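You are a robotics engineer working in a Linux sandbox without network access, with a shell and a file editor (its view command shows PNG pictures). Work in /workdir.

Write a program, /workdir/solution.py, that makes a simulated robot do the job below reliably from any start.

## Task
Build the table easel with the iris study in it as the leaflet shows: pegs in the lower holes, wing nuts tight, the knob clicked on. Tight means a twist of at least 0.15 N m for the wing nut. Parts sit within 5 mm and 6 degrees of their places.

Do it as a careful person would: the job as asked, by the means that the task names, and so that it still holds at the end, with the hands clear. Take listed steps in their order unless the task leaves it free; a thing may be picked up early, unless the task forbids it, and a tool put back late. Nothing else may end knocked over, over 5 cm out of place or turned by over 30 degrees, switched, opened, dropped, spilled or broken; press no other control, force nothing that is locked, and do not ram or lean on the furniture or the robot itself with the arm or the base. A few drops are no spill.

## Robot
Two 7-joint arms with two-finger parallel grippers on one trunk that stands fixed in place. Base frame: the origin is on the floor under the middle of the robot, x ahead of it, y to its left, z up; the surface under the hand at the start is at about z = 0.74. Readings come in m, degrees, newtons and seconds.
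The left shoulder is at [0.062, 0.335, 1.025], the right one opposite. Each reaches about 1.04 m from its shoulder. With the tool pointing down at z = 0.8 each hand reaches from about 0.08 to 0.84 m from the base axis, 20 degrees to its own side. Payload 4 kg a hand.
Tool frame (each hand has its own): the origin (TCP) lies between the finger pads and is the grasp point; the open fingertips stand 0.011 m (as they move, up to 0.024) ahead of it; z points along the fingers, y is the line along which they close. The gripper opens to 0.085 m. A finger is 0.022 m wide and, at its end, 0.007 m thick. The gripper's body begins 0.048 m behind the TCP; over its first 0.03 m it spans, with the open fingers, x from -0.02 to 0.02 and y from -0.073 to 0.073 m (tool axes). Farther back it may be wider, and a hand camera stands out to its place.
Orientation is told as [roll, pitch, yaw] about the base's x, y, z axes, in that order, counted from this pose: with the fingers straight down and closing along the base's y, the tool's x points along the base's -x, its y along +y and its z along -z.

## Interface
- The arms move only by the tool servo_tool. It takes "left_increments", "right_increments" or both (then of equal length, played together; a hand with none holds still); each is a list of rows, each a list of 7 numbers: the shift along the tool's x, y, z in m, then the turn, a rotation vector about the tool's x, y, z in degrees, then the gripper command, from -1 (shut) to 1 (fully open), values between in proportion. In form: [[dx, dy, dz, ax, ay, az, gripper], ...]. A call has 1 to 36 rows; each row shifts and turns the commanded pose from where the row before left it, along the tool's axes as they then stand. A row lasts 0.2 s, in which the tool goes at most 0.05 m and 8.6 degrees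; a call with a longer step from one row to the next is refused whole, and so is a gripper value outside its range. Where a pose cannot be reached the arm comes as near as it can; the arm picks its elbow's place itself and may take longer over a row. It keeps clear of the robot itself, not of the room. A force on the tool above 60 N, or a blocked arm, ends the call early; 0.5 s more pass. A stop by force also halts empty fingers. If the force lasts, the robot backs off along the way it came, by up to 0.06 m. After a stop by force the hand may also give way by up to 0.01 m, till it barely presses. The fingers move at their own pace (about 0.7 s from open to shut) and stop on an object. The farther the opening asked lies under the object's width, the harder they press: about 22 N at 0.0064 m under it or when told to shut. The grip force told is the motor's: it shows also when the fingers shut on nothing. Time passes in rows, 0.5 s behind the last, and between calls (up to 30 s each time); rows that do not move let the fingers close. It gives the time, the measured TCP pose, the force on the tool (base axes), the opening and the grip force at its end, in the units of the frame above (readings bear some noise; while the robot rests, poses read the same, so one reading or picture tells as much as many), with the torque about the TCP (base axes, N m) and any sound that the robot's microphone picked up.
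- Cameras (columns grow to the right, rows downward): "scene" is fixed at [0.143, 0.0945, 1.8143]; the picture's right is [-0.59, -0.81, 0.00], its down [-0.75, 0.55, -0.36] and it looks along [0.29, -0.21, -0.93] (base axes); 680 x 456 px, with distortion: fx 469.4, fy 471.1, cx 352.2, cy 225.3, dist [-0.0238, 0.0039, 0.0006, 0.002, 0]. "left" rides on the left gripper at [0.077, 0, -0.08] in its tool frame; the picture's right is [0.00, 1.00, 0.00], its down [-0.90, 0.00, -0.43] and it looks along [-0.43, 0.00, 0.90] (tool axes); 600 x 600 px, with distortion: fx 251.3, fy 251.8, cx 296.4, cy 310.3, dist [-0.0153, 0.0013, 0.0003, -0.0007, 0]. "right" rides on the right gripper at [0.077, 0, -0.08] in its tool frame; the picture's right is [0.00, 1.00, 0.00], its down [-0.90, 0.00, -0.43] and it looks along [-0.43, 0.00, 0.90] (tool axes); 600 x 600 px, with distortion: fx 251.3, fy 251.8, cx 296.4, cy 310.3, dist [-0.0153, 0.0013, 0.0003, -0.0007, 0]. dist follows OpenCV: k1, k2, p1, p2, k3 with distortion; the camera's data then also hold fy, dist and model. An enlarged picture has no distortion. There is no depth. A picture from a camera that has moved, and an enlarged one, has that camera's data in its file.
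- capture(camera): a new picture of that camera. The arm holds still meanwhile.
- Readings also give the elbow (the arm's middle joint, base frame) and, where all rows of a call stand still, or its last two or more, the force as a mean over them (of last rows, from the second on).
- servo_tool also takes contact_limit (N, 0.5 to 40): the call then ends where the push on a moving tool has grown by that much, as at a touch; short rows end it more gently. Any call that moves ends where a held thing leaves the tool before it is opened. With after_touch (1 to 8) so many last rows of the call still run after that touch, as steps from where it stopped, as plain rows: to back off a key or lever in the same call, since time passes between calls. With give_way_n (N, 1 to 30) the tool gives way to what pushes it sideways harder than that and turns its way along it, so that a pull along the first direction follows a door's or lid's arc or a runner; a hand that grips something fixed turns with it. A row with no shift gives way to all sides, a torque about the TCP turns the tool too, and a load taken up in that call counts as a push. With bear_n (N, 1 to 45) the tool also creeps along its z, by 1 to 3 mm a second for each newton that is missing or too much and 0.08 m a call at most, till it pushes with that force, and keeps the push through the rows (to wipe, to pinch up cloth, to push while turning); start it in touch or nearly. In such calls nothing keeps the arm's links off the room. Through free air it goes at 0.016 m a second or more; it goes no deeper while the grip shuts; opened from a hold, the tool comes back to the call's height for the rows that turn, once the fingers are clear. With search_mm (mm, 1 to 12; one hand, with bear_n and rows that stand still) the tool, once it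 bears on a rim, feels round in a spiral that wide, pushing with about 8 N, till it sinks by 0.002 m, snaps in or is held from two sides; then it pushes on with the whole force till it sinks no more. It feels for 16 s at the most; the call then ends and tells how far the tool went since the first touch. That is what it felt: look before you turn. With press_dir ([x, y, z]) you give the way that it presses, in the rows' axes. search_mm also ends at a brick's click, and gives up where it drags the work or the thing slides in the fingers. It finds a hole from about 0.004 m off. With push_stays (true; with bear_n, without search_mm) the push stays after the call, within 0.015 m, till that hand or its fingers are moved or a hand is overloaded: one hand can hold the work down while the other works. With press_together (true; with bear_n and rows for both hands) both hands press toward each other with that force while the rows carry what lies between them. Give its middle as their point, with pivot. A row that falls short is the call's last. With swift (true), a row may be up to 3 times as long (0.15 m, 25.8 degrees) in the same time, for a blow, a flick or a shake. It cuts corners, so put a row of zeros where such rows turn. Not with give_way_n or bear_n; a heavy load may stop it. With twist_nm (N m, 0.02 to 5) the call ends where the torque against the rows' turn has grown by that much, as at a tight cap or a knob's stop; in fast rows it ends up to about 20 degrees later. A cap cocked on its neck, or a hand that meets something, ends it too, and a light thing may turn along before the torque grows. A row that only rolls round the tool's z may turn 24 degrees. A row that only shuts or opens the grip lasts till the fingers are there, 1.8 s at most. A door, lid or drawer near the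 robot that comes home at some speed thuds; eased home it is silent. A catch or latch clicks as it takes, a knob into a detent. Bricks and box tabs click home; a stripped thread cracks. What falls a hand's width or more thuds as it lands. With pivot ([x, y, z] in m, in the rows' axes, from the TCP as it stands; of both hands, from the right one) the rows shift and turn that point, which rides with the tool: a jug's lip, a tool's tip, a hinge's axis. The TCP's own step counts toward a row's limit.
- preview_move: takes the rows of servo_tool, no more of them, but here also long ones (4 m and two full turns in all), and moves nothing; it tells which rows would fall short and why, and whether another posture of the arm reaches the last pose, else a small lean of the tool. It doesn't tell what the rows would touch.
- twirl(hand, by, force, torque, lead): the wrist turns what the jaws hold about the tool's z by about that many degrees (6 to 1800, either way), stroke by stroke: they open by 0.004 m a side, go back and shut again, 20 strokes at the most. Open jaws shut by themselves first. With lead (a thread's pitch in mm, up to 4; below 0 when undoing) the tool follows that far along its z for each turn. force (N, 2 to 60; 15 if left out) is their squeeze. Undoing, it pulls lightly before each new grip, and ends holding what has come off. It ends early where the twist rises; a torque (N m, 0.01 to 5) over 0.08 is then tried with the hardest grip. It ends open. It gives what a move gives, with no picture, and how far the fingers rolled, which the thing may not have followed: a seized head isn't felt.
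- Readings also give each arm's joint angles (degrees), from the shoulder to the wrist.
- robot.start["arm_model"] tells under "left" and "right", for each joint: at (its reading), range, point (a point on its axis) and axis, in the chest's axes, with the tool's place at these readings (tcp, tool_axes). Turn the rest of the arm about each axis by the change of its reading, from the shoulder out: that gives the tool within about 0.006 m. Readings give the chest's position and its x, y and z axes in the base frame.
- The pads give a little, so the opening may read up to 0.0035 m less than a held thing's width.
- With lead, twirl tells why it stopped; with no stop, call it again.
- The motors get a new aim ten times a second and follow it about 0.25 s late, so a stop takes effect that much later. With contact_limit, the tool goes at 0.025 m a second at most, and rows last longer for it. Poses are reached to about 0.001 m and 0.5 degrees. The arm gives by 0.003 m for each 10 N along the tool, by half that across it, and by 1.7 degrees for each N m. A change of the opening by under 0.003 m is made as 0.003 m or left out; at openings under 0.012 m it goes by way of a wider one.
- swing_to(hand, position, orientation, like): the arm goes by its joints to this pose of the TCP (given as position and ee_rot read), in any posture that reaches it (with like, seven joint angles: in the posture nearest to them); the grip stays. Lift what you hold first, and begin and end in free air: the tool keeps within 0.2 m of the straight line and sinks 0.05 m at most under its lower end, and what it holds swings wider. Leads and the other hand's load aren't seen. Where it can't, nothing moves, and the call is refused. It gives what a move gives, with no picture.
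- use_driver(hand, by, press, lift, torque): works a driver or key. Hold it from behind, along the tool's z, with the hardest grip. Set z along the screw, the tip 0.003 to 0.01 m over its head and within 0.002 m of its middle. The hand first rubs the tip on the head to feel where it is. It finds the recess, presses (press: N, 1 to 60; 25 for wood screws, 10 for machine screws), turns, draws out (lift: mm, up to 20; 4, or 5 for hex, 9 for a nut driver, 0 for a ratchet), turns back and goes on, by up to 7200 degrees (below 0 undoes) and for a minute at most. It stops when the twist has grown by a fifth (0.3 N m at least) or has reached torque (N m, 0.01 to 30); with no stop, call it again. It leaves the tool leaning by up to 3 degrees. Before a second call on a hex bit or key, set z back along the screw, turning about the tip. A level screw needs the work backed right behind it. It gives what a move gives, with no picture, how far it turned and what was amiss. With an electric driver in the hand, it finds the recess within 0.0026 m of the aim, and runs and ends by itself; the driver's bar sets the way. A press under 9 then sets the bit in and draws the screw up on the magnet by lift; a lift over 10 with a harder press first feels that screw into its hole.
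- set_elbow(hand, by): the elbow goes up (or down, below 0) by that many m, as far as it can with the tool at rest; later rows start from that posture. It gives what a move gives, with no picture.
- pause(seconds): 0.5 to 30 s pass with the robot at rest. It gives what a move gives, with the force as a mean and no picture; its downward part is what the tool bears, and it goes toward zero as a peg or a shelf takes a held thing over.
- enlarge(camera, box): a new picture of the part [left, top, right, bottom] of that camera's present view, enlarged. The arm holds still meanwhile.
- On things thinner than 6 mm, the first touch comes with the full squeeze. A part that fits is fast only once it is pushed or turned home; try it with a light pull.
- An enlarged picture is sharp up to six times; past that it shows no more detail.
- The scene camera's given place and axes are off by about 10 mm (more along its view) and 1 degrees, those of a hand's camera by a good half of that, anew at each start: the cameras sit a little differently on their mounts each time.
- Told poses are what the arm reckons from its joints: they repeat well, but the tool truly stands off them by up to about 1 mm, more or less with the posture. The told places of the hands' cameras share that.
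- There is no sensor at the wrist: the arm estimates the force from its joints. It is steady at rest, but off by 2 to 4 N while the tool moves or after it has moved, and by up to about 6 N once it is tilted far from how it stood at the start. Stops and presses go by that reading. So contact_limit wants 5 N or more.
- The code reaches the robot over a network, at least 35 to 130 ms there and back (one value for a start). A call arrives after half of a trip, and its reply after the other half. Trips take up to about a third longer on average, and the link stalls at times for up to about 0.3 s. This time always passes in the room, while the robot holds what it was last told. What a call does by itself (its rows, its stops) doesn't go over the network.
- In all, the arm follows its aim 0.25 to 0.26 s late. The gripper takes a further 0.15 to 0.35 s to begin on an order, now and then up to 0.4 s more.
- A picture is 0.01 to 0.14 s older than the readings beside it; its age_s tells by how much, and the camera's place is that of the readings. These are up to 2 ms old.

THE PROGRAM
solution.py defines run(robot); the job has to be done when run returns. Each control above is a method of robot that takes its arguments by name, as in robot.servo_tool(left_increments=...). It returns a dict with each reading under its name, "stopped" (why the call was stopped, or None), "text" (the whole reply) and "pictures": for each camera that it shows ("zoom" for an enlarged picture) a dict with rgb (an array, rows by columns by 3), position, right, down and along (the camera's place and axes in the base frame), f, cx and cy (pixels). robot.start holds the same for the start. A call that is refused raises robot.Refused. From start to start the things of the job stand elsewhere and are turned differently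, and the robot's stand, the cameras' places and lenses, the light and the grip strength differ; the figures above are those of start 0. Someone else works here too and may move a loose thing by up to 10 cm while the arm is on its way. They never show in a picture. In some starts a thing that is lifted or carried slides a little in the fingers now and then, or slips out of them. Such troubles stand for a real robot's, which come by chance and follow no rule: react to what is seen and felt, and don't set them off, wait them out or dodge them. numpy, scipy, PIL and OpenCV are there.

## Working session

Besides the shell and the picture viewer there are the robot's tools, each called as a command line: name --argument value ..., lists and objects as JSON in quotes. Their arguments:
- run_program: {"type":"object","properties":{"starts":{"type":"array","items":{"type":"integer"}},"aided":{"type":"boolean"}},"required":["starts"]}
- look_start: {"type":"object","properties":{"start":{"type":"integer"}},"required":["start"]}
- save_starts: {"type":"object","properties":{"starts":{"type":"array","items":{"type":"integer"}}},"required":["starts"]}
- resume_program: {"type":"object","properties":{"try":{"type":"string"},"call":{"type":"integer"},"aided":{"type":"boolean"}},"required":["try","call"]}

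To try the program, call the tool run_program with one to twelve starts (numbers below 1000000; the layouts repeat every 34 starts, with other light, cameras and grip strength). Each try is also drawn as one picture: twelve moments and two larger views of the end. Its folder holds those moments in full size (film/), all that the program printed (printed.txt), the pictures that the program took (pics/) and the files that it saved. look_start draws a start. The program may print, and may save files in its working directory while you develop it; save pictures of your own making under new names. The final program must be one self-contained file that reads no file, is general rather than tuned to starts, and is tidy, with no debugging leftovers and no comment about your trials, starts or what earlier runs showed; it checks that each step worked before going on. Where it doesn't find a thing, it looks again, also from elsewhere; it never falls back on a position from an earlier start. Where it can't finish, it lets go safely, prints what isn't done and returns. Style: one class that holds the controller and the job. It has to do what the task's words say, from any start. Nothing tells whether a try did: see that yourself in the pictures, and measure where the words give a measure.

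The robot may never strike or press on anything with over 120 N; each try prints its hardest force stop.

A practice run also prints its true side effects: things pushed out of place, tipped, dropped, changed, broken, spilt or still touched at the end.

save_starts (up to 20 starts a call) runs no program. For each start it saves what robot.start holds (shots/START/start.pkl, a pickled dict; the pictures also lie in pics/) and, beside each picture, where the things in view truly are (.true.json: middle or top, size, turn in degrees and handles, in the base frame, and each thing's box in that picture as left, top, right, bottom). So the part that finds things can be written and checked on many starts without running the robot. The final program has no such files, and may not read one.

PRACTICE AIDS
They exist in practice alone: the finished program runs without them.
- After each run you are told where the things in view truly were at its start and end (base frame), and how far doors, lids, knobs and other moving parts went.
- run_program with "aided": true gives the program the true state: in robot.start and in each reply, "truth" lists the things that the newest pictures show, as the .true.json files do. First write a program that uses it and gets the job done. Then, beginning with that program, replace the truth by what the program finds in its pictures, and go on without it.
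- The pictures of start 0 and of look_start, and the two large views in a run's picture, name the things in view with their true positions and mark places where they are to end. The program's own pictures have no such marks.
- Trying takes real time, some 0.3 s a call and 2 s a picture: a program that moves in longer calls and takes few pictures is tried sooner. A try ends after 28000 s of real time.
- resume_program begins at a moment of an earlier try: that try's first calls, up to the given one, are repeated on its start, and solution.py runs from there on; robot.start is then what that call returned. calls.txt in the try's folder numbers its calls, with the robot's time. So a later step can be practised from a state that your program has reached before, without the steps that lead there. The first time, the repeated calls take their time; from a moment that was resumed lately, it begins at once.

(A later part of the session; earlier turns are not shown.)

run_program --starts '[100,101,102,103,104,105,106,107,108,109,110,111]'

```text
start 100: the program ran to its end; ended at 1321 s after 414 calls; force stops 0; side effects: none; picture: runs/056_start100/film.png
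truly, at the start (base frame, m): weighted easel sole middle [0.517, -0.152, 0.754], turned -85.0 degrees; easel foot middle [0.472, 0.018, 0.766], turned -95.0 degrees; easel upright middle [0.51, 0.082, 0.749], turned -89.0 degrees; ledge peg middle [0.338, -0.089, 0.747], turned -102.0 degrees; easel foot middle [0.568, -0.51, 0.766], turned 152.0 degrees; easel upright middle [0.505, -0.335, 0.749], turned -78.0 degrees; ledge peg middle [0.309, -0.198, 0.747], turned -62.0 degrees; picture ledge middle [0.363, -0.471, 0.748], turned -156.0 degrees; top rail middle [0.32, -0.309, 0.746], turned 128.0 degrees; easel mast middle [0.561, 0.134, 0.752], turned -179.0 degrees; iris study middle [0.632, -0.021, 0.819], turned -70.0 degrees; picture clamp middle [0.354, 0.099, 0.749], turned 83.0 degrees; brush trough middle [0.516, 0.184, 0.748], turned 3.0 degrees; wing nut middle [0.274, 0.044, 0.746], turned -168.0 degrees; wing nut middle [0.633, -0.268, 0.746], turned -23.0 degrees; mast knob middle [0.42, -0.118, 0.748], turned 11.0 degrees
truly, at the end (base frame, m): weighted easel sole middle [0.46, -0.224, 0.754], turned -150.0 degrees; easel foot middle [0.517, -0.185, 0.766], turned -150.0 degrees; easel upright middle [0.4, -0.26, 0.852], turned 30.0 degrees; ledge peg middle [0.515, -0.18, 0.809], turned -148.0 degrees; easel foot middle [0.397, -0.256, 0.766], turned -150.0 degrees; easel upright middle [0.52, -0.189, 0.852], turned 30.0 degrees; ledge peg middle [0.394, -0.25, 0.809], turned -150.0 degrees; picture ledge middle [0.407, -0.555, 0.748], turned -163.0 degrees; top rail middle [0.32, -0.309, 0.746], turned 128.0 degrees; easel mast middle [0.561, 0.134, 0.752], turned -179.0 degrees; iris study middle [0.632, -0.021, 0.819], turned -70.0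 degrees; picture clamp middle [0.354, 0.099, 0.749], turned 83.0 degrees; brush trough middle [0.427, -0.168, 0.768], turned 30.0 degrees; wing nut middle [0.274, 0.044, 0.746], turned -168.0 degrees; wing nut middle [0.633, -0.268, 0.746], turned -23.0 degrees; mast knob middle [0.42, -0.118, 0.748], turned 11.0 degrees
ct right 0.66 [] cpu 2.27
[1027 #357]   LOSE ledge disbelieve
With 8 parts in place: there is no way to bring the ledge to its seat.
[1027 #358]   detect right 0.72 [] cpu 1.57
[1054 #360]   detect scene 0.72 [] cpu 1.61
[1062 #364]   detect right 0.72 [] cpu 2.11
[1062 #364]   detect right 0.66 [] cpu 2.25
[1062 #364]   LOSE ledge disbelieve
With 8 parts in place: there is no way to bring the ledge to its seat.
[1062 #365]   detect right 0.72 [] cpu 1.61
[1090 #367]   detect scene 0.72 [] cpu 1.37
[1098 #371]   detect right 0.72 [] cpu 1.95
[1098 #371]   detect right 0.66 [] cpu 2.2
[1098 #371]   LOSE ledge disbelieve
With 8 parts in place: there is no way to bring the ledge to its seat.
[1098 #372]   detect right 0.72 [] cpu 1.49
[1124 #374]   detect scene 0.72 [] cpu 1.39
[1132 #378]   detect right 0.72 [] cpu 2.16
[1132 #378]   detect right 0.66 [] cpu 2.18
[1132 #378]   LOSE ledge disbelieve
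With 8 parts in place: there is no way to bring the ledge to its seat.
[1132 #379]   detect right 0.72 [] cpu 1.31
[1158 #381]   detect scene 0.72 [] cpu 1.33
[1166 #385]   detect right 0.72 [] cpu 1.76
[1166 #385]   detect right 0.66 [] cpu 1.69
[1166 #385]   LOSE ledge disbelieve
With 8 parts in place: there is no way to bring the ledge to its seat.
[1166 #386]   detect right 0.72 [] cpu 1.59
[1191 #388]   detect scene 0.72 [] cpu 1.62
[1199 #392]   detect right 0.72 [] cpu 1.91
[1199 #392]   detect right 0.66 [] cpu 2.4
[1199 #392]   LOSE ledge disbelieve
With 8 parts in place: there is no way to bring the ledge to its seat.
[1199 #393]   detect right 0.72 [] cpu 1.65
[1224 #395]   detect scene 0.72 [] cpu 1.49
[1232 #399]   detect right 0.72 [] cpu 2.11
[1232 #399]   detect right 0.66 [] cpu 2.53
[1232 #399]   LOSE ledge disbelieve
With 8 parts in place: there is no way to bring the ledge to its seat.
[1232 #400]   detect right 0.72 [] cpu 1.48
[1257 #402]   detect scene 0.72 [] cpu 1.32
[1265 #406]   detect right 0.72 [] cpu 2.0
[1265 #406]   detect right 0.66 [] cpu 2.65
[1265 #406]   LOSE ledge disbelieve
With 8 parts in place: there is no way to bring the ledge to its seat.
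[1265 #407]   detect right 0.72 [] cpu 1.51
[1290 #409]   detect scene 0.72 [] cpu 1.41
[1297 #413]   detect right 0.72 [] cpu 1.97
[1297 #413]   detect right 0.66 [] cpu 2.62
[1297 #413]   LOSE ledge disbelieve
With 8 parts in place: there is no way to bring the ledge to its seat.
Not done: ledge, rail, nut, nut, mast, study, clamp, knob.
[1320 #414] END cpu 766.81 wall 2337.89 MB 343

start 101: the program ran to its end; ended at 1417 s after 781 calls; force stops 0; side effects: none; picture: runs/056_start101/film.png
truly, at the start (base frame, m): weighted easel sole middle [0.623, -0.035, 0.754], turned 105.0 degrees; easel foot middle [0.551, 0.116, 0.766], turned -48.0 degrees; easel upright middle [0.508, 0.136, 0.749], turned -45.0 degrees; ledge peg middle [0.512, -0.145, 0.747], turned -69.0 degrees; easel foot middle [0.809, -0.005, 0.766], turned 51.0 degrees; easel upright middle [0.769, -0.163, 0.749], turned -36.0 degrees; ledge peg middle [0.584, -0.198, 0.747], turned -71.0 degrees; picture ledge middle [0.905, -0.209, 0.748], turned -162.0 degrees; top rail middle [0.825, -0.367, 0.746], turned 110.0 degrees; easel mast middle [0.501, 0.186, 0.752], turned -139.0 degrees; iris study middle [0.682, 0.081, 0.819], turned -54.0 degrees; picture clamp middle [0.45, 0.005, 0.749], turned 126.0 degrees; brush trough middle [0.437, 0.206, 0.748], turned 45.0 degrees; wing nut middle [0.441, -0.118, 0.746], turned 165.0 degrees; wing nut middle [0.753, -0.088, 0.746], turned 37.0 degrees; mast knob middle [0.35, 0.005, 0.748], turned 106.0 degrees
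truly, at the end (base frame, m): weighted easel sole middle [0.593, -0.042, 0.754], turned 131.0 degrees; easel foot middle [0.543, 0.008, 0.766], turned -49.0 degrees; easel upright middle [0.547, 0.011, 0.852], turned -51.0 degrees; ledge peg middle [0.631, -0.101, 0.809], turned -49.0 degrees; easel foot middle [0.636, -0.097, 0.766], turned -49.0 degrees; easel upright middle [0.639, -0.094, 0.852], turned -51.0 degrees; ledge peg middle [0.539, 0.004, 0.81], turned -49.0 degrees; picture ledge middle [0.585, -0.049, 0.824], turned -49.0 degrees; top rail middle [0.594, -0.041, 0.936], turned 131.0 degrees; easel mast middle [0.594, -0.041, 0.877], turned -49.0 degrees; iris study middle [0.579, -0.055, 0.895], turned -49.0 degrees; picture clamp middle [0.587, -0.049, 0.972], turned -49.0 degrees; brush trough middle [0.544, -0.084, 0.768], turned -49.0 degrees; wing nut middle [0.547, 0.011, 0.951], turned 85.0 degrees; wing nut middle [0.639, -0.094, 0.951], turned 93.0 degrees; mast knob middle [0.595, -0.04, 1.004], turned 107.0 degrees
ob [53.    0.64] 257.05 [  0.14   0.08   0.46 -37.1 ] true 
[1358 #756]   push click_on left 1.51 F [-0.4  0.6  3.1]
[1360 #758]     OFF ['advance', 'advance', 'click_on', 'run_through'] 4.29 0.0 F [-0.3  0.4  6.7] [  24.7   45.3  -10.3   40.8    7.3   94.4 -106.4] time: 1360.5
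[1362 #759]     OFF ['advance', 'advance', 'click_on', 'run_through'] 5.69 0.0 F [-0.4  0.3  8. ] [  24.7   45.2  -10.3   40.9    7.3   94.2 -106.4] time: 1361.7
[1363 #760]     OFF ['advance', 'advance', 'click_on', 'run_through'] 7.11 0.22 F [-0.6  0.  10.4] [  24.7   45.1  -10.3   41.1    7.3   94.  -106.4] time: 1363.0
[1364 #761]     OFF ['advance', 'advance', 'click_on', 'run_through'] 8.44 0.32 F [ 0.3  0.4 11.4] [  24.7   44.9  -10.3   41.5    7.3   93.7 -106.5] time: 1364.2
[1365 #762]     OFF ['advance', 'advance', 'click_on', 'run_through'] 9.82 0.45 F [-0.8  0.4 12.7] [  24.6   44.9  -10.3   41.6    7.2   93.5 -106.4] time: 1365.4
[1367 #763]     call servo_tool ['advance', 'click_on', 'run_through'] F [-1.5  0.6 13.4] None ['heard: snap'] []
[1367 #763]     OFF ['advance', 'advance', 'click_on', 'run_through'] 10.42 0.51 F [-1.5  0.6 13.4] [  24.7   44.9  -10.3   41.8    7.3   93.3 -106.5] time: 1366.7
[1370 #766]   easel 623 0.77 [-0.48  0.39 -0.41  3.78]
[1370 #766]   above knob [53.    0.81] 257.22 [  0.31   0.1    0.17 -24.69] true 
[1370 #766] PUSHER 8 ('right', 0.036, 3.8, '(0.609,-0.124,0.832) tilt 75 dir 42 camup -0.0') cpu 0.43
[1379 #768]   easel 992 0.64 [ 0.15 -2.13 -0.34 -2.51]
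[1379 #768]   easel 992 0.65 [ 0.   -0.   -0.02  0.37]
[1379 #768]   easel 992 0.64 [ 0.   -0.   -0.    0.03]
[1391 #772]   easel 992 0.74 [  0.05  -0.51   0.11 -53.97]
[1391 #772]   pushed; easel moved [ 0.24 -2.38 -0.25] 0.09
[1391 #772] PUSHER 8 ('right', 0.036, 3.8, '(0.509,-0.018,0.832) tilt 75 dir 57 camup -0.0') cpu 0.43
[1395 #774]   easel 680 0.72 [ 0.53  0.33  0.13 -6.47]
[1403 #778]   easel 698 0.75 [ 0.06  0.58 -0.23 -1.87]
[1403 #778]   pushed; easel moved [ 0.53  1.58 -0.1 ] 0.48
[1411 #779]     swing 2 right [  -6.   67.  -15.  141. -134.   81.  -60.] -> [-43.  40. -48. 116. -60.  84.  28.] off [ 1. -0.  1. -0. -0.  1.  0.] 
[1414 #780]     swing 1 right [-43.  40. -47. 116. -60.  85.  28.] -> [-62.  26. -63. 103. -24.  86.  72.] off [ 0. -0.  1. -0. -0.  0.  1.] 
[1417 #781]     swing 1 right [-61.  26. -62. 103. -24.  87.  72.] -> [-80.  13. -80.  90.  13.  88. 115.] off [-0. -0.  0.  0. -0. -0.  0.] 
The easel is built.
[1417 #781] END cpu 233.0 wall 2111.49 MB 353

start 102: the program ran to its end; ended at 1467 s after 845 calls; force stops 0; side effects: none; picture: runs/056_start102/film.png
truly, at the start (base frame, m): weighted easel sole middle [0.485, -0.125, 0.754], turned -90.0 degrees; easel foot middle [0.414, 0.034, 0.766], turned 82.0 degrees; easel upright middle [0.514, 0.099, 0.749], turned -90.0 degrees; ledge peg middle [0.286, -0.081, 0.747], turned -109.0 degrees; easel foot middle [0.636, -0.227, 0.766], turned -174.0 degrees; easel upright middle [0.473, -0.322, 0.749], turned -108.0 degrees; ledge peg middle [0.331, -0.154, 0.747], turned -92.0 degrees; picture ledge middle [0.597, -0.527, 0.748], turned -55.0 degrees; top rail middle [0.325, -0.37, 0.746], turned 79.0 degrees; easel mast middle [0.487, 0.135, 0.752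], turned -178.0 degrees; iris study middle [0.635, -0.021, 0.819], turned -99.0 degrees; picture clamp middle [0.386, -0.092, 0.749], turned -3.0 degrees; brush trough middle [0.468, 0.185, 0.748], turned 178.0 degrees; wing nut middle [0.553, -0.205, 0.746], turned -150.0 degrees; wing nut middle [0.286, -0.156, 0.746], turned -89.0 degrees; mast knob middle [0.42, -0.214, 0.748], turned -109.0 degrees
truly, at the end (base frame, m): weighted easel sole middle [0.46, -0.101, 0.754], turned -165.0 degrees; easel foot middle [0.392, -0.114, 0.766], turned -166.0 degrees; easel upright middle [0.528, -0.083, 0.852], turned -168.0 degrees; ledge peg middle [0.391, -0.108, 0.809], turned -164.0 degrees; easel foot middle [0.527, -0.079, 0.766], turned -166.0 degrees; easel upright middle [0.393, -0.119, 0.853], turned 13.0 degrees; ledge peg middle [0.526, -0.073, 0.809], turned -165.0 degrees; picture ledge middle [0.458, -0.09, 0.824], turned -165.0 degrees; top rail middle [0.461, -0.101, 0.936], turned 15.0 degrees; easel mast middle [0.461, -0.101, 0.877], turned 15.0 degrees; iris study middle [0.456, -0.081, 0.896], turned -165.0 degrees; picture clamp middle [0.458, -0.091, 0.973], turned -165.0 degrees; brush trough middle [0.445, -0.037, 0.768], turned -165.0 degrees; wing nut middle [0.393, -0.118, 0.951], turned 168.0 degrees; wing nut middle [0.528, -0.083, 0.951], turned 137.0 degrees; mast knob middle [0.461, -0.102, 1.004], turned -141.0 degrees
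tool [-0.07  0.19] true 
[1404 #812]     call servo_tool ['push', 'push'] F [0.5 0.4 0.6] stopped in row 5 (right hand): the force on the tool changed by as muc [] []
[1406 #813]     call servo_tool ['push', 'push'] F [0.5 0.3 0.9] stopped in row 2 (right hand): the force on the tool changed by as muc [] []
[1406 #813]   push drive left 6.55 F [0.5 0.3 0.9]
[1406 #814]   meas drive off [-0.49  0.21  3.92] [-0.15 -0.1  -0.04] part [44.    0.75] mates [24.    0.83] F [0.5 0.3 0.9]
[1409 #817]   seated True knob [50.    0.82] [1.07 0.97 1.36] [-0.29 -0.05  0.4 ] true 
[1411 #819]   easel 577 0.88 [-0.21  0.27 -0.55  0.77]
[1411 #819]   above knob [63.    0.84] 258.36 [ -0.3    0.11   1.   -24.58] true 
[1419 #824]     OFF ['advance', 'advance', 'click_on', 'run_through'] 3.45 0.17 F [ 0.2 -1.4  6.6] [  9.7  24.5 -30.6  80.7  12.6  78.1 -25.4] time: 1418.7
[1420 #825]     OFF ['advance', 'advance', 'click_on', 'run_through'] 4.67 0.33 F [ 0.  -1.5  9.6] [  9.7  24.5 -30.5  80.8  12.6  77.9 -25.4] time: 1419.9
[1421 #826]     OFF ['advance', 'advance', 'click_on', 'run_through'] 6.04 0.37 F [-0.2 -1.4 11.4] [  9.7  24.4 -30.5  80.8  12.6  77.8 -25.4] time: 1421.0
[1422 #827]     OFF ['advance', 'advance', 'click_on', 'run_through'] 7.44 0.46 F [-0.3 -1.6 13.3] [  9.7  24.4 -30.5  80.9  12.6  77.7 -25.4] time: 1422.2
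[1423 #828]     call servo_tool ['advance', 'click_on', 'run_through'] F [-0.1 -1.2 15.4] None ['heard: snap'] []
[1423 #828]     OFF ['advance', 'advance', 'click_on', 'run_through'] 8.21 0.41 F [-0.1 -1.2 15.4] [  9.7  24.4 -30.5  81.   12.6  77.5 -25.5] time: 1423.3
[1426 #831]   easel 584 0.86 [ 0.26 -0.01  0.05  0.24]
[1426 #831]   above knob [63.    0.81] 258.25 [ -0.61  -0.4   -0.12 -22.04] true 
[1426 #831] PUSHER 8 ('left', 0.036, 3.4, '(0.375,-0.076,0.831) tilt 75 dir -90 camup -0.0') cpu 0.32
[1436 #832]     swing 3 right [ 10.  24. -30.  77.  12.  83. -25.] -> [-105.   13.  -80.   90.   13.   88.  115.] off [-0. -1.  1.  0. -1. -1.  1.] 
[1441 #834]   easel 1184 0.72 [-0.72 -0.12 -0.31  0.78]
[1449 #838]   easel 1165 0.77 [-0.18  0.15 -0.01 -0.33]
[1449 #838]   pushed; easel moved [-0.89  0.05 -0.32] 0.03
[1449 #838] PUSHER 8 ('left', 0.036, 2.7, '(0.518,-0.041,0.831) tilt 75 dir -75 camup -0.0') cpu 0.42
[1453 #840]   easel 870 0.69 [ 0.76 -0.42  0.11 -2.54]
[1460 #844]   easel 892 0.76 [-0.18  0.27 -0.17 -3.31]
[1460 #844]   pushed; easel moved [ 0.53  0.4  -0.06] 0.33
The easel is built.
[1467 #845] END cpu 316.64 wall 2222.13 MB 369

start 103: the program ran to its end; ended at 1927 s after 1096 calls; force stops 0; side effects: easel knob on the floor; picture: runs/056_start103/film.png
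truly, at the start (base frame, m): weighted easel sole middle [0.571, -0.091, 0.754], turned -50.0 degrees; easel foot middle [0.534, -0.295, 0.766], turned -141.0 degrees; easel upright middle [0.498, 0.057, 0.749], turned -57.0 degrees; ledge peg middle [0.487, -0.183, 0.747], turned -22.0 degrees; easel foot middle [0.747, -0.188, 0.766], turned -30.0 degrees; easel upright middle [0.798, -0.235, 0.749], turned -48.0 degrees; ledge peg middle [0.633, -0.25, 0.747], turned -54.0 degrees; picture ledge middle [0.883, -0.347, 0.748], turned 164.0 degrees; top rail middle [0.756, -0.433, 0.746], turned 108.0 degrees; easel mast middle [0.471, 0.109, 0.752], turned -136.0 degrees; iris study middle [0.713, 0.032, 0.819], turned -54.0 degrees; picture clamp middle [0.45, -0.098, 0.749], turned -40.0 degrees; brush trough middle [0.412, 0.109, 0.748], turned 46.0 degrees; wing nut middle [0.358, -0.067, 0.746], turned 119.0 degrees; wing nut middle [0.656, -0.031, 0.746], turned 155.0 degrees; mast knob middle [0.294, -0.016, 0.748], turned 111.0 degrees
truly, at the end (base frame, m): weighted easel sole middle [0.584, -0.16, 0.754], turned -64.0 degrees; easel foot middle [0.61, -0.225, 0.766], turned -65.0 degrees; easel upright middle [0.554, -0.097, 0.852], turned -66.0 degrees; ledge peg middle [0.544, -0.102, 0.809], turned -63.0 degrees; easel foot middle [0.549, -0.1, 0.766], turned -64.0 degrees; easel upright middle [0.615, -0.223, 0.852], turned -66.0 degrees; picture ledge middle [0.574, -0.165, 0.824], turned -64.0 degrees; top rail middle [0.585, -0.16, 0.936], turned 117.0 degrees; easel mast middle [0.585, -0.16, 0.877], turned -63.0 degrees; iris study middle [0.566, -0.169, 0.895], turned -64.0 degrees; picture clamp middle [0.575, -0.165, 0.972], turned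 -63.0 degrees; brush trough middle [0.524, -0.189, 0.768], turned -64.0 degrees; wing nut middle [0.554, -0.098, 0.951], turned 52.0 degrees; wing nut middle [0.615, -0.223, 0.951], turned 57.0 degrees; mast knob middle [0.191, -0.707, 0.011], turned 78.0 degrees
62  0.38  0.65  0.12  1.47  0.49  3.36]
[1817 #1044]   seated True clamp [185.     0.95] [ 0.66  0.02 -1.47] [-5.35 -0.13  0.76] true 
[1817 #1044]   easel 50 0.14 [-0.75  0.67  0.33]
[1817 #1044] PUSHER 8 ('right', 0.036, 4.6, '(0.573,-0.249,0.832) tilt 75 dir 71 camup 0.0') cpu 0.32
[1831 #1046]   easel 599 0.91 [ 0.1   0.34 -1.01  1.41]
[1838 #1050]   easel 596 0.91 [ 0.09 -0.5   0.04  0.85]
[1838 #1050]   pushed; easel moved [ 0.22  0.03 -0.97] 0.13
[1838 #1050] PUSHER 8 None cpu 0.27
[1838 #1050] PUSHER 6 ('right', 0.085, 4.4, '(0.518,-0.105,0.852) tilt 75 dir 71 camup 0.0') cpu 0.33
[1842 #1052]   easel 408 0.91 [ 0.3   0.43 -0.01  0.17]
[1849 #1056]   easel 422 0.91 [-0.35  0.21  0.04  0.47]
[1849 #1056]   pushed; easel moved [-0.04  0.58  0.03] 0.04
[1849 #1057]   detect right 0.72 [] cpu 0.35
[1856 #1058]     swing 2 right [ -6.  58.  12. 129. -97.  86. -85.] -> [-56.  35. -34. 110. -42.  87.  15.] off [ 1. -1.  2.  0. -1.  1.  1.] 
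[1862 #1059]     swing 2 right [-54.  35. -32. 110. -42.  87.  16.] -> [-105.   13.  -80.   90.   13.   88.  115.] off [ 1. -1.  2.  0. -1. -0.  1.] 
[1862 #1060]   detect scene 0.72 [] cpu 0.22
[1870 #1064]   detect left 0.72 [] cpu 0.16
[1870 #1064]   detect left 0.66 [] cpu 0.3
[1875 #1066]   detect scene 0.66 [] cpu 0.24
[1875 #1067]   detect scene 0.66 [] cpu 0.16
[1875 #1068]   detect scene 0.66 [] cpu 0.18
[1875 #1069]   detect scene 0.66 [] cpu 0.2
[1875 #1070]   detect scene 0.66 [] cpu 0.18
[1875 #1071]   detect scene 0.66 [] cpu 0.22
[1875 #1072]   detect scene 0.66 [] cpu 0.12
[1875 #1073]   detect scene 0.66 [] cpu 0.18
[1880 #1075]   detect right 0.66 [] cpu 0.16
[1886 #1078]   detect left 0.66 [] cpu 0.17
[1893 #1081]   detect right 0.66 [] cpu 0.73
[1900 #1083]     swing 3 right [-11.  50. -39.  28.  30. 107.  53.] -> [ 25.  26. -20.  92.  10.  64.  73.] off [ 0. -0.  0.  0.  0. -0. -0.] 
[1900 #1084]   detect right 0.66 [] cpu 0.14
[1904 #1086]   detect right 0.66 [] cpu 0.14
[1908 #1087]     swing 2 right [12. 52. -2. 48.  7. 60. 45.] -> [-47.  33. -41.  69.  10.  74.  80.] off [ 0. -1.  1.  0. -1. -1.  0.] 
[1911 #1088]     swing 2 right [-46.  32. -40.  70.  10.  74.  80.] -> [-105.   13.  -80.   90.   13.   88.  115.] off [ 0. -0.  1. -0. -1. -0.  1.] 
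[1914 #1090]   detect left 0.66 [] cpu 0.34
[1921 #1093]   detect right 0.66 [] cpu 0.1
[1923 #1095]   detect right 0.66 [] cpu 0.11
With 15 parts in place: the knob is not to be found.
Not done: knob.
[1927 #1096] END cpu 317.83 wall 2589.93 MB 350

start 104: the program ran to its end; ended at 1334 s after 778 calls; force stops 0; side effects: none; picture: runs/056_start104/film.png
truly, at the start (base frame, m): weighted easel sole middle [0.712, -0.092, 0.754], turned -121.0 degrees; easel foot middle [0.528, 0.019, 0.766], turned -47.0 degrees; easel upright middle [0.504, 0.063, 0.749], turned -45.0 degrees; ledge peg middle [0.53, -0.042, 0.747], turned -52.0 degrees; easel foot middle [0.773, -0.174, 0.766], turned -38.0 degrees; easel upright middle [0.829, -0.239, 0.749], turned -57.0 degrees; ledge peg middle [0.617, -0.213, 0.747], turned -57.0 degrees; picture ledge middle [0.94, -0.314, 0.748], turned -177.0 degrees; top rail middle [0.711, -0.378, 0.746], turned -39.0 degrees; easel mast middle [0.417, 0.027, 0.752], turned -134.0 degrees; iris study middle [0.68, 0.068, 0.819], turned -29.0 degrees; picture clamp middle [0.599, -0.001, 0.749], turned -50.0 degrees; brush trough middle [0.427, 0.101, 0.748], turned 46.0 degrees; wing nut middle [0.575, -0.155, 0.746], turned 149.0 degrees; wing nut middle [0.862, -0.07, 0.746], turned 133.0 degrees; mast knob middle [0.529, -0.242, 0.748], turned -17.0 degrees
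truly, at the end (base frame, m): weighted easel sole middle [0.61, -0.175, 0.754], turned -46.0 degrees; easel foot middle [0.558, -0.129, 0.766], turned -46.0 degrees; easel upright middle [0.562, -0.125, 0.852], turned -47.0 degrees; ledge peg middle [0.651, -0.232, 0.809], turned -47.0 degrees; easel foot middle [0.655, -0.228, 0.766], turned -46.0 degrees; easel upright middle [0.659, -0.225, 0.852], turned -48.0 degrees; ledge peg middle [0.552, -0.134, 0.809], turned -46.0 degrees; picture ledge middle [0.603, -0.182, 0.824], turned -46.0 degrees; top rail middle [0.61, -0.175, 0.936], turned -45.0 degrees; easel mast middle [0.611, -0.175, 0.877], turned -45.0 degrees; iris study middle [0.596, -0.191, 0.896], turned -46.0 degrees; picture clamp middle [0.603, -0.183, 0.972], turned -45.0 degrees; brush trough middle [0.563, -0.221, 0.768], turned -45.0 degrees; wing nut middle [0.562, -0.125, 0.951], turned 87.0 degrees; wing nut middle [0.659, -0.225, 0.951], turned -13.0 degrees; mast knob middle [0.611, -0.174, 1.004], turned -90.0 degrees
[50.    0.78] [-0.05  0.35  1.03] [-0.03  0.44  0.78] true 
[1264 #750]   easel 629 0.86 [ 0.21 -0.3   0.01 -1.38]
[1264 #750]   above knob [63.    0.89] 258.65 [ 0.84 -0.1   1.62 19.88] true 
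[1273 #756]     OFF ['advance', 'advance', 'click_on', 'run_through'] 4.13 0.3 F [0.6 0.5 5.2] [ 22.3  37.5  15.4  55.5  -9.5  87.9 -54.7] time: 1273.4
[1275 #757]     OFF ['advance', 'advance', 'click_on', 'run_through'] 5.54 0.2 F [-0.2 -0.2  8.9] [ 22.5  37.6  15.5  55.2  -9.3  88.1 -54.8] time: 1274.6
[1276 #758]     OFF ['advance', 'advance', 'click_on', 'run_through'] 7.11 0.32 F [ 1.  -0.5  9.9] [ 22.5  37.5  15.6  55.4  -9.2  87.9 -54.8] time: 1275.7
[1277 #759]     OFF ['advance', 'advance', 'click_on', 'run_through'] 8.55 0.32 F [ 0.6 -1.9 11.8] [ 22.5  37.6  15.5  55.3  -9.3  87.9 -54.8] time: 1276.9
[1278 #760]     OFF ['advance', 'advance', 'click_on', 'run_through'] 9.63 0.51 F [ 0.4 -2.3 13.8] [ 22.6  37.4  15.5  55.6  -9.2  87.6 -54.8] time: 1278.0
[1279 #761]     call servo_tool ['advance', 'click_on', 'run_through'] F [ 0.7 -0.3 15.2] None ['heard: snap'] []
[1279 #761]     OFF ['advance', 'advance', 'click_on', 'run_through'] 10.44 0.42 F [ 0.7 -0.3 15.2] [ 22.6  37.4  15.5  55.8  -9.3  87.4 -54.8] time: 1279.2
[1282 #764]   easel 639 0.86 [0.23 0.37 0.53 1.62]
[1282 #764]   above knob [62.    0.81] 258.01 [-0.58  0.23 -0.64 37.44] true 
[1282 #764] PUSHER 8 ('right', 0.036, 3.1, '(0.627,-0.258,0.833) tilt 75 dir 45 camup -0.0') cpu 0.42
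[1292 #766]   easel 1028 0.65 [ 0.61  0.47 -1.29  7.58]
[1292 #766]   easel 1032 0.65 [ 0.01  0.01 -0.01  0.19]
[1292 #766]   easel 1032 0.65 [ 0.    0.    0.   -0.01]
[1304 #770]   easel 1015 0.61 [-0.13  0.13 -0.07  0.11]
[1304 #770]   easel 1017 0.61 [-0.   -0.    0.    0.01]
[1304 #770]   easel 1017 0.61 [ 0.    0.   -0.   -0.01]
[1304 #770]   pushed; easel moved [ 0.55  1.16 -1.37] 0.45
[1304 #770] PUSHER 8 ('right', 0.036, 3.0, '(0.523,-0.156,0.831) tilt 75 dir 60 camup -0.0') cpu 0.4
[1313 #772]   easel 662 0.71 [ 1.07 -4.4  -0.75 -7.62]
[1320 #776]   easel 692 0.77 [-0.39  0.62  0.14 -8.78]
[1320 #776]   pushed; easel moved [ 0.55  2.74 -0.6 ] 0.94
[1328 #777]     swing 2 right [ -12.   63.   16.  132. -100.   91.  -79.] -> [-59.  38. -32. 111. -44.  90.  18.] off [ 1. -1.  2.  0. -1.  1.  1.] 
[1334 #778]     swing 2 right [-58.  37. -30. 111. -44.  90.  19.] -> [-105.   13.  -80.   90.   13.   88.  115.] off [ 0. -1.  2.  0. -1. -0.  2.] 
The easel is built.
[1334 #778] END cpu 251.57 wall 2109.86 MB 357

start 105: the program ran to its end; ended at 1338 s after 762 calls; force stops 0; side effects: none; picture: runs/056_start105/film.png
truly, at the start (base frame, m): weighted easel sole middle [0.62, 0.009, 0.754], turned -45.0 degrees; easel foot middle [0.474, 0.099, 0.766], turned -46.0 degrees; easel upright middle [0.473, 0.171, 0.749], turned -45.0 degrees; ledge peg middle [0.512, -0.106, 0.747], turned -30.0 degrees; easel foot middle [0.725, -0.106, 0.766], turned -45.0 degrees; easel upright middle [0.792, -0.154, 0.749], turned -45.0 degrees; ledge peg middle [0.552, -0.143, 0.747], turned -10.0 degrees; picture ledge middle [0.927, -0.237, 0.748], turned -71.0 degrees; top rail middle [0.696, -0.307, 0.746], turned 104.0 degrees; easel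 mast middle [0.415, 0.191, 0.752], turned -142.0 degrees; iris study middle [0.625, 0.108, 0.819], turned -59.0 degrees; picture clamp middle [0.572, -0.061, 0.749], turned -12.0 degrees; brush trough middle [0.366, 0.221, 0.748], turned 45.0 degrees; wing nut middle [0.387, -0.028, 0.746], turned 91.0 degrees; wing nut middle [0.736, 0.032, 0.746], turned -103.0 degrees; mast knob middle [0.291, 0.081, 0.748], turned -103.0 degrees
truly, at the end (base frame, m): weighted easel sole middle [0.51, 0.026, 0.754], turned -61.0 degrees; easel foot middle [0.54, -0.037, 0.766], turned -62.0 degrees; easel upright middle [0.476, 0.087, 0.852], turned -62.0 degrees; ledge peg middle [0.466, 0.082, 0.809], turned -58.0 degrees; easel foot middle [0.471, 0.085, 0.766], turned -62.0 degrees; easel upright middle [0.544, -0.035, 0.852], turned -63.0 degrees; ledge peg middle [0.535, -0.04, 0.809], turned -60.0 degrees; picture ledge middle [0.501, 0.02, 0.824], turned -61.0 degrees; top rail middle [0.511, 0.026, 0.936], turned 119.0 degrees; easel mast middle [0.511, 0.026, 0.877], turned -61.0 degrees; iris study middle [0.493, 0.015, 0.895], turned -61.0 degrees; picture clamp middle [0.502, 0.021, 0.972], turned -61.0 degrees; brush trough middle [0.452, -0.006, 0.768], turned 119.0 degrees; wing nut middle [0.476, 0.087, 0.951], turned 155.0 degrees; wing nut middle [0.544, -0.035, 0.951], turned 64.0 degrees; mast knob middle [0.512, 0.026, 1.004], turned -177.0 degrees
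2]
[1275 #732]   above knob [63.    0.83] 257.93 [  0.71  -0.08   1.54 -61.3 ] true 
[1283 #737]     OFF ['advance', 'advance', 'click_on', 'run_through'] 3.3 0.5 F [-1.1  0.8  5.2] [ 45.9  38.   17.6  54.8 -11.   88.2 -91.5] time: 1283.0
[1284 #738]     OFF ['advance', 'advance', 'click_on', 'run_through'] 4.71 0.58 F [-0.9  0.9  6.6] [ 45.9  37.9  17.6  55.1 -11.   87.9 -91.5] time: 1284.2
[1285 #739]     OFF ['advance', 'advance', 'click_on', 'run_through'] 6.11 0.67 F [-1.1  0.5  9.2] [ 45.9  37.9  17.6  55.  -11.   87.8 -91.5] time: 1285.4
[1287 #740]     OFF ['advance', 'advance', 'click_on', 'run_through'] 7.55 0.76 F [-1.   0.6 10.6] [ 46.   37.8  17.6  55.2 -11.   87.6 -91.5] time: 1286.6
[1288 #741]     OFF ['advance', 'advance', 'click_on', 'run_through'] 8.84 0.89 F [-1.1  0.6 13. ] [ 46.   37.7  17.6  55.5 -11.   87.4 -91.5] time: 1287.8
[1289 #742]     OFF ['advance', 'advance', 'click_on', 'run_through'] 10.11 0.99 F [-1.   0.4 14.2] [ 46.   37.6  17.6  55.6 -11.   87.2 -91.5] time: 1289.0
[1290 #743]     call servo_tool ['advance', 'click_on', 'run_through'] F [-0.7  0.8 14.4] None ['heard: snap'] []
[1290 #743]     OFF ['advance', 'advance', 'click_on', 'run_through'] 10.82 1.08 F [-0.7  0.8 14.4] [ 46.1  37.6  17.6  55.8 -11.   87.  -91.5] time: 1290.3
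[1293 #746]   easel 624 0.87 [ 0.06 -0.2  -0.19  0.11]
[1293 #746]   above knob [60.    0.85] 257.76 [  0.     0.33  -0.17 -14.25] true 
[1293 #746] PUSHER 8 ('right', 0.036, 4.7, '(0.505,-0.063,0.832) tilt 75 dir 74 camup 0.0') cpu 0.39
[1302 #748]   easel 585 0.67 [ 0.77  0.29 -0.74 -4.5 ]
[1310 #752]   easel 594 0.7 [-0.17 -0.47 -0.27  1.31]
[1310 #752]   pushed; easel moved [ 0.56 -0.34 -1.01] 0.18
[1310 #752] PUSHER 8 None cpu 0.32
[1310 #752] PUSHER 6 ('right', 0.085, 5.0, '(0.442,0.076,0.851) tilt 75 dir 74 camup 0.0') cpu 0.33
[1314 #754]   easel 372 0.68 [ 0.43  0.69 -0.41  8.67]
[1322 #758]   easel 388 0.73 [-0.24  0.32 -0.37 -0.01]
[1322 #758]   pushed; easel moved [ 0.27  0.4  -0.78] 0.5
[1331 #760]     swing 2 right [  20.   47.    2.  140. -125.   80.  -85.] -> [-30.  30. -39. 115. -56.  84.  15.] off [ 1. -1.  2.  0. -0.  1.  0.] 
[1334 #761]     swing 1 right [-29.  29. -37. 115. -56.  85.  16.] -> [-55.  21. -59. 103. -22.  86.  65.] off [ 1. -1.  2. -0. -0.  0.  1.] 
[1338 #762]     swing 1 right [-54.  21. -57. 103. -22.  87.  66.] -> [-80.  13. -80.  90.  13.  88. 115.] off [ 0. -1.  1. -0. -1. -0.  1.] 
The easel is built.
[1338 #762] END cpu 209.93 wall 2055.48 MB 342

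start 106: the program ran to its end; ended at 2601 s after 1507 calls; force stops 0; side effects: none; picture: runs/056_start106/film.png
truly, at the start (base frame, m): weighted easel sole middle [0.577, -0.008, 0.754], turned -48.0 degrees; easel foot middle [0.502, 0.127, 0.766], turned -49.0 degrees; easel upright middle [0.473, 0.171, 0.749], turned -45.0 degrees; ledge peg middle [0.552, -0.088, 0.747], turned -64.0 degrees; easel foot middle [0.726, -0.104, 0.766], turned -40.0 degrees; easel upright middle [0.824, -0.112, 0.749], turned -44.0 degrees; ledge peg middle [0.503, -0.164, 0.747], turned -44.0 degrees; picture ledge middle [0.894, -0.225, 0.748], turned 143.0 degrees; top rail middle [0.746, -0.32, 0.746], turned 133.0 degrees; easel mast middle [0.434, 0.185, 0.752], turned -138.0 degrees; iris study middle [0.606, 0.097, 0.819], turned -65.0 degrees; picture clamp middle [0.464, -0.121, 0.749], turned -37.0 degrees; brush trough middle [0.39, 0.223, 0.748], turned 50.0 degrees; wing nut middle [0.73, 0.007, 0.746], turned 79.0 degrees; wing nut middle [0.435, 0.032, 0.746], turned -147.0 degrees; mast knob middle [0.58, 0.259, 0.748], turned -154.0 degrees
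truly, at the end (base frame, m): weighted easel sole middle [0.641, -0.146, 0.754], turned -61.0 degrees; easel foot middle [0.603, -0.087, 0.766], turned -61.0 degrees; easel upright middle [0.607, -0.085, 0.852], turned -63.0 degrees; ledge peg middle [0.666, -0.211, 0.809], turned -64.0 degrees; easel foot middle [0.671, -0.209, 0.766], turned -61.0 degrees; easel upright middle [0.676, -0.207, 0.852], turned -63.0 degrees; ledge peg middle [0.597, -0.09, 0.809], turned -59.0 degrees; picture ledge middle [0.632, -0.151, 0.824], turned -61.0 degrees; top rail middle [0.642, -0.145, 0.936], turned 119.0 degrees; easel mast middle [0.642, -0.145, 0.877], turned -61.0 degrees; iris study middle [0.624, -0.156, 0.895], turned -61.0 degrees; picture clamp middle [0.633, -0.15, 0.972], turned -61.0 degrees; brush trough middle [0.584, -0.177, 0.768], turned -61.0 degrees; wing nut middle [0.675, -0.207, 0.951], turned -106.0 degrees; wing nut middle [0.607, -0.085, 0.951], turned 75.0 degrees; mast knob middle [0.643, -0.144, 1.004], turned 161.0 degrees
 0.8] [19.8 34.4  8.7 51.  -7.2 87.9 16.2] time: 2536.7
[2537 #1475]   seated True knob [47.    0.87] [-0.73  1.53  0.94] [ 0.46 -0.06 -0.17] true 
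[2538 #1477]   easel 911 0.78 [ 0.21 -0.35 -0.03  0.96]
[2538 #1477]   above knob [64.    0.88] 258.39 [-0.08  0.31  1.45  3.17] true 
[2547 #1482]     OFF ['advance', 'advance', 'click_on', 'run_through'] 3.61 0.22 F [-0.1 -0.7  7. ] [20.5 45.1  8.8 40.4 -6.1 94.8 15.5] time: 2546.6
[2548 #1483]     OFF ['advance', 'advance', 'click_on', 'run_through'] 5.12 0.22 F [-0.1 -0.8  8.3] [20.5 45.1  8.8 40.5 -6.1 94.7 15.5] time: 2547.7
[2549 #1484]     OFF ['advance', 'advance', 'click_on', 'run_through'] 6.52 0.3 F [-0.3 -0.8 10.9] [20.5 45.   8.8 40.6 -6.1 94.5 15.5] time: 2548.9
[2550 #1485]     OFF ['advance', 'advance', 'click_on', 'run_through'] 8.03 0.34 F [-0.4 -1.  12.1] [20.5 45.   8.8 40.7 -6.1 94.4 15.5] time: 2550.1
[2551 #1486]     OFF ['advance', 'advance', 'click_on', 'run_through'] 9.34 0.41 F [-0.4 -1.  14.3] [20.5 44.8  8.8 41.  -6.1 94.1 15.5] time: 2551.3
[2552 #1487]     OFF ['advance', 'advance', 'click_on', 'run_through'] 10.72 0.61 F [-0.2 -1.3 15.5] [20.5 44.6  8.8 41.4 -6.1 93.8 15.5] time: 2552.4
[2554 #1488]     call servo_tool ['advance', 'click_on', 'run_through'] F [-0.2 -1.1 16.5] None ['heard: snap'] []
[2554 #1488]     OFF ['advance', 'advance', 'click_on', 'run_through'] 11.44 0.49 F [-0.2 -1.1 16.5] [20.5 44.8  8.8 41.2 -6.1 93.9 15.5] time: 2553.6
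[2556 #1491]   easel 858 0.75 [-0.34  0.26 -0.06  0.59]
[2556 #1491]   above knob [63.    0.86] 257.73 [ 0.14  0.17 -0.66 19.  ] true 
[2556 #1491] PUSHER 8 ('right', 0.036, 3.9, '(0.638,-0.230,0.832) tilt 75 dir 30 camup -0.0') cpu 0.35
[2564 #1492]     swing 2 right [ 20.  46.   9.  34.  -6. 100.  15.] -> [-16.  29. -17.  80. -60.  70. -57.] off [ 1. -0.  1. -0. -0.  1.  0.] 
[2568 #1493]     swing 2 right [-16.  28. -15.  80. -61.  71. -56.] -> [ -53.   11.  -42.  126. -114.   40. -128.] off [ 3. -1.  4.  0.  0.  1. -0.] 
[2570 #1495]   easel 1002 0.71 [  0.51   1.58  -1.38 -10.27]
[2578 #1499]   easel 1006 0.74 [ 0.07 -0.1   0.16 -0.59]
[2578 #1499]   pushed; easel moved [ 0.48  0.69 -1.22] 0.62
[2578 #1499] PUSHER 8 ('right', 0.036, 3.8, '(0.566,-0.103,0.831) tilt 75 dir 44 camup -0.0') cpu 0.34
[2582 #1501]   easel 729 0.7 [ 0.92  0.56 -0.52  6.69]
[2589 #1505]   easel 743 0.69 [-0.32  0.4   0.18 -4.72]
[2589 #1505]   pushed; easel moved [ 0.62  1.02 -0.34] 0.11
The easel is built.
[2601 #1507] END cpu 410.73 wall 3398.98 MB 370

start 107: the program ran to its end; ended at 1513 s after 862 calls; force stops 0; side effects: none; picture: runs/056_start107/film.png
truly, at the start (base frame, m): weighted easel sole middle [0.643, -0.028, 0.754], turned -45.0 degrees; easel foot middle [0.493, 0.057, 0.766], turned -43.0 degrees; easel upright middle [0.508, 0.136, 0.749], turned -45.0 degrees; ledge peg middle [0.434, -0.096, 0.747], turned -16.0 degrees; easel foot middle [0.787, 0.013, 0.766], turned 77.0 degrees; easel upright middle [0.79, -0.162, 0.749], turned -44.0 degrees; ledge peg middle [0.509, -0.134, 0.747], turned -46.0 degrees; picture ledge middle [0.997, -0.3, 0.748], turned 150.0 degrees; top rail middle [0.768, -0.35, 0.746], turned -13.0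 degrees; easel mast middle [0.497, 0.188, 0.752], turned -139.0 degrees; iris study middle [0.692, 0.164, 0.819], turned -27.0 degrees; picture clamp middle [0.594, -0.095, 0.749], turned -100.0 degrees; brush trough middle [0.375, 0.138, 0.748], turned -132.0 degrees; wing nut middle [0.535, -0.043, 0.746], turned 8.0 degrees; wing nut middle [0.701, -0.185, 0.746], turned 133.0 degrees; mast knob middle [0.388, -0.004, 0.748], turned -155.0 degrees
truly, at the end (base frame, m): weighted easel sole middle [0.599, -0.037, 0.754], turned -55.0 degrees; easel foot middle [0.555, 0.018, 0.766], turned -56.0 degrees; easel upright middle [0.559, 0.02, 0.852], turned -57.0 degrees; ledge peg middle [0.63, -0.1, 0.809], turned -54.0 degrees; easel foot middle [0.635, -0.097, 0.766], turned -56.0 degrees; easel upright middle [0.639, -0.094, 0.852], turned -58.0 degrees; ledge peg middle [0.55, 0.014, 0.809], turned -56.0 degrees; picture ledge middle [0.59, -0.043, 0.824], turned -55.0 degrees; top rail middle [0.6, -0.036, 0.936], turned -55.0 degrees; easel mast middle [0.6, -0.036, 0.877], turned -55.0 degrees; iris study middle [0.584, -0.049, 0.895], turned -55.0 degrees; picture clamp middle [0.591, -0.042, 0.972], turned -55.0 degrees; brush trough middle [0.545, -0.074, 0.768], turned 125.0 degrees; wing nut middle [0.559, 0.02, 0.951], turned 89.0 degrees; wing nut middle [0.639, -0.094, 0.951], turned -180.0 degrees; mast knob middle [0.601, -0.035, 1.004], turned -100.0 degrees
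.8 12.6] [ 23.7  45.8 -13.9  40.1   9.8  94.   57. ] time: 1435.7
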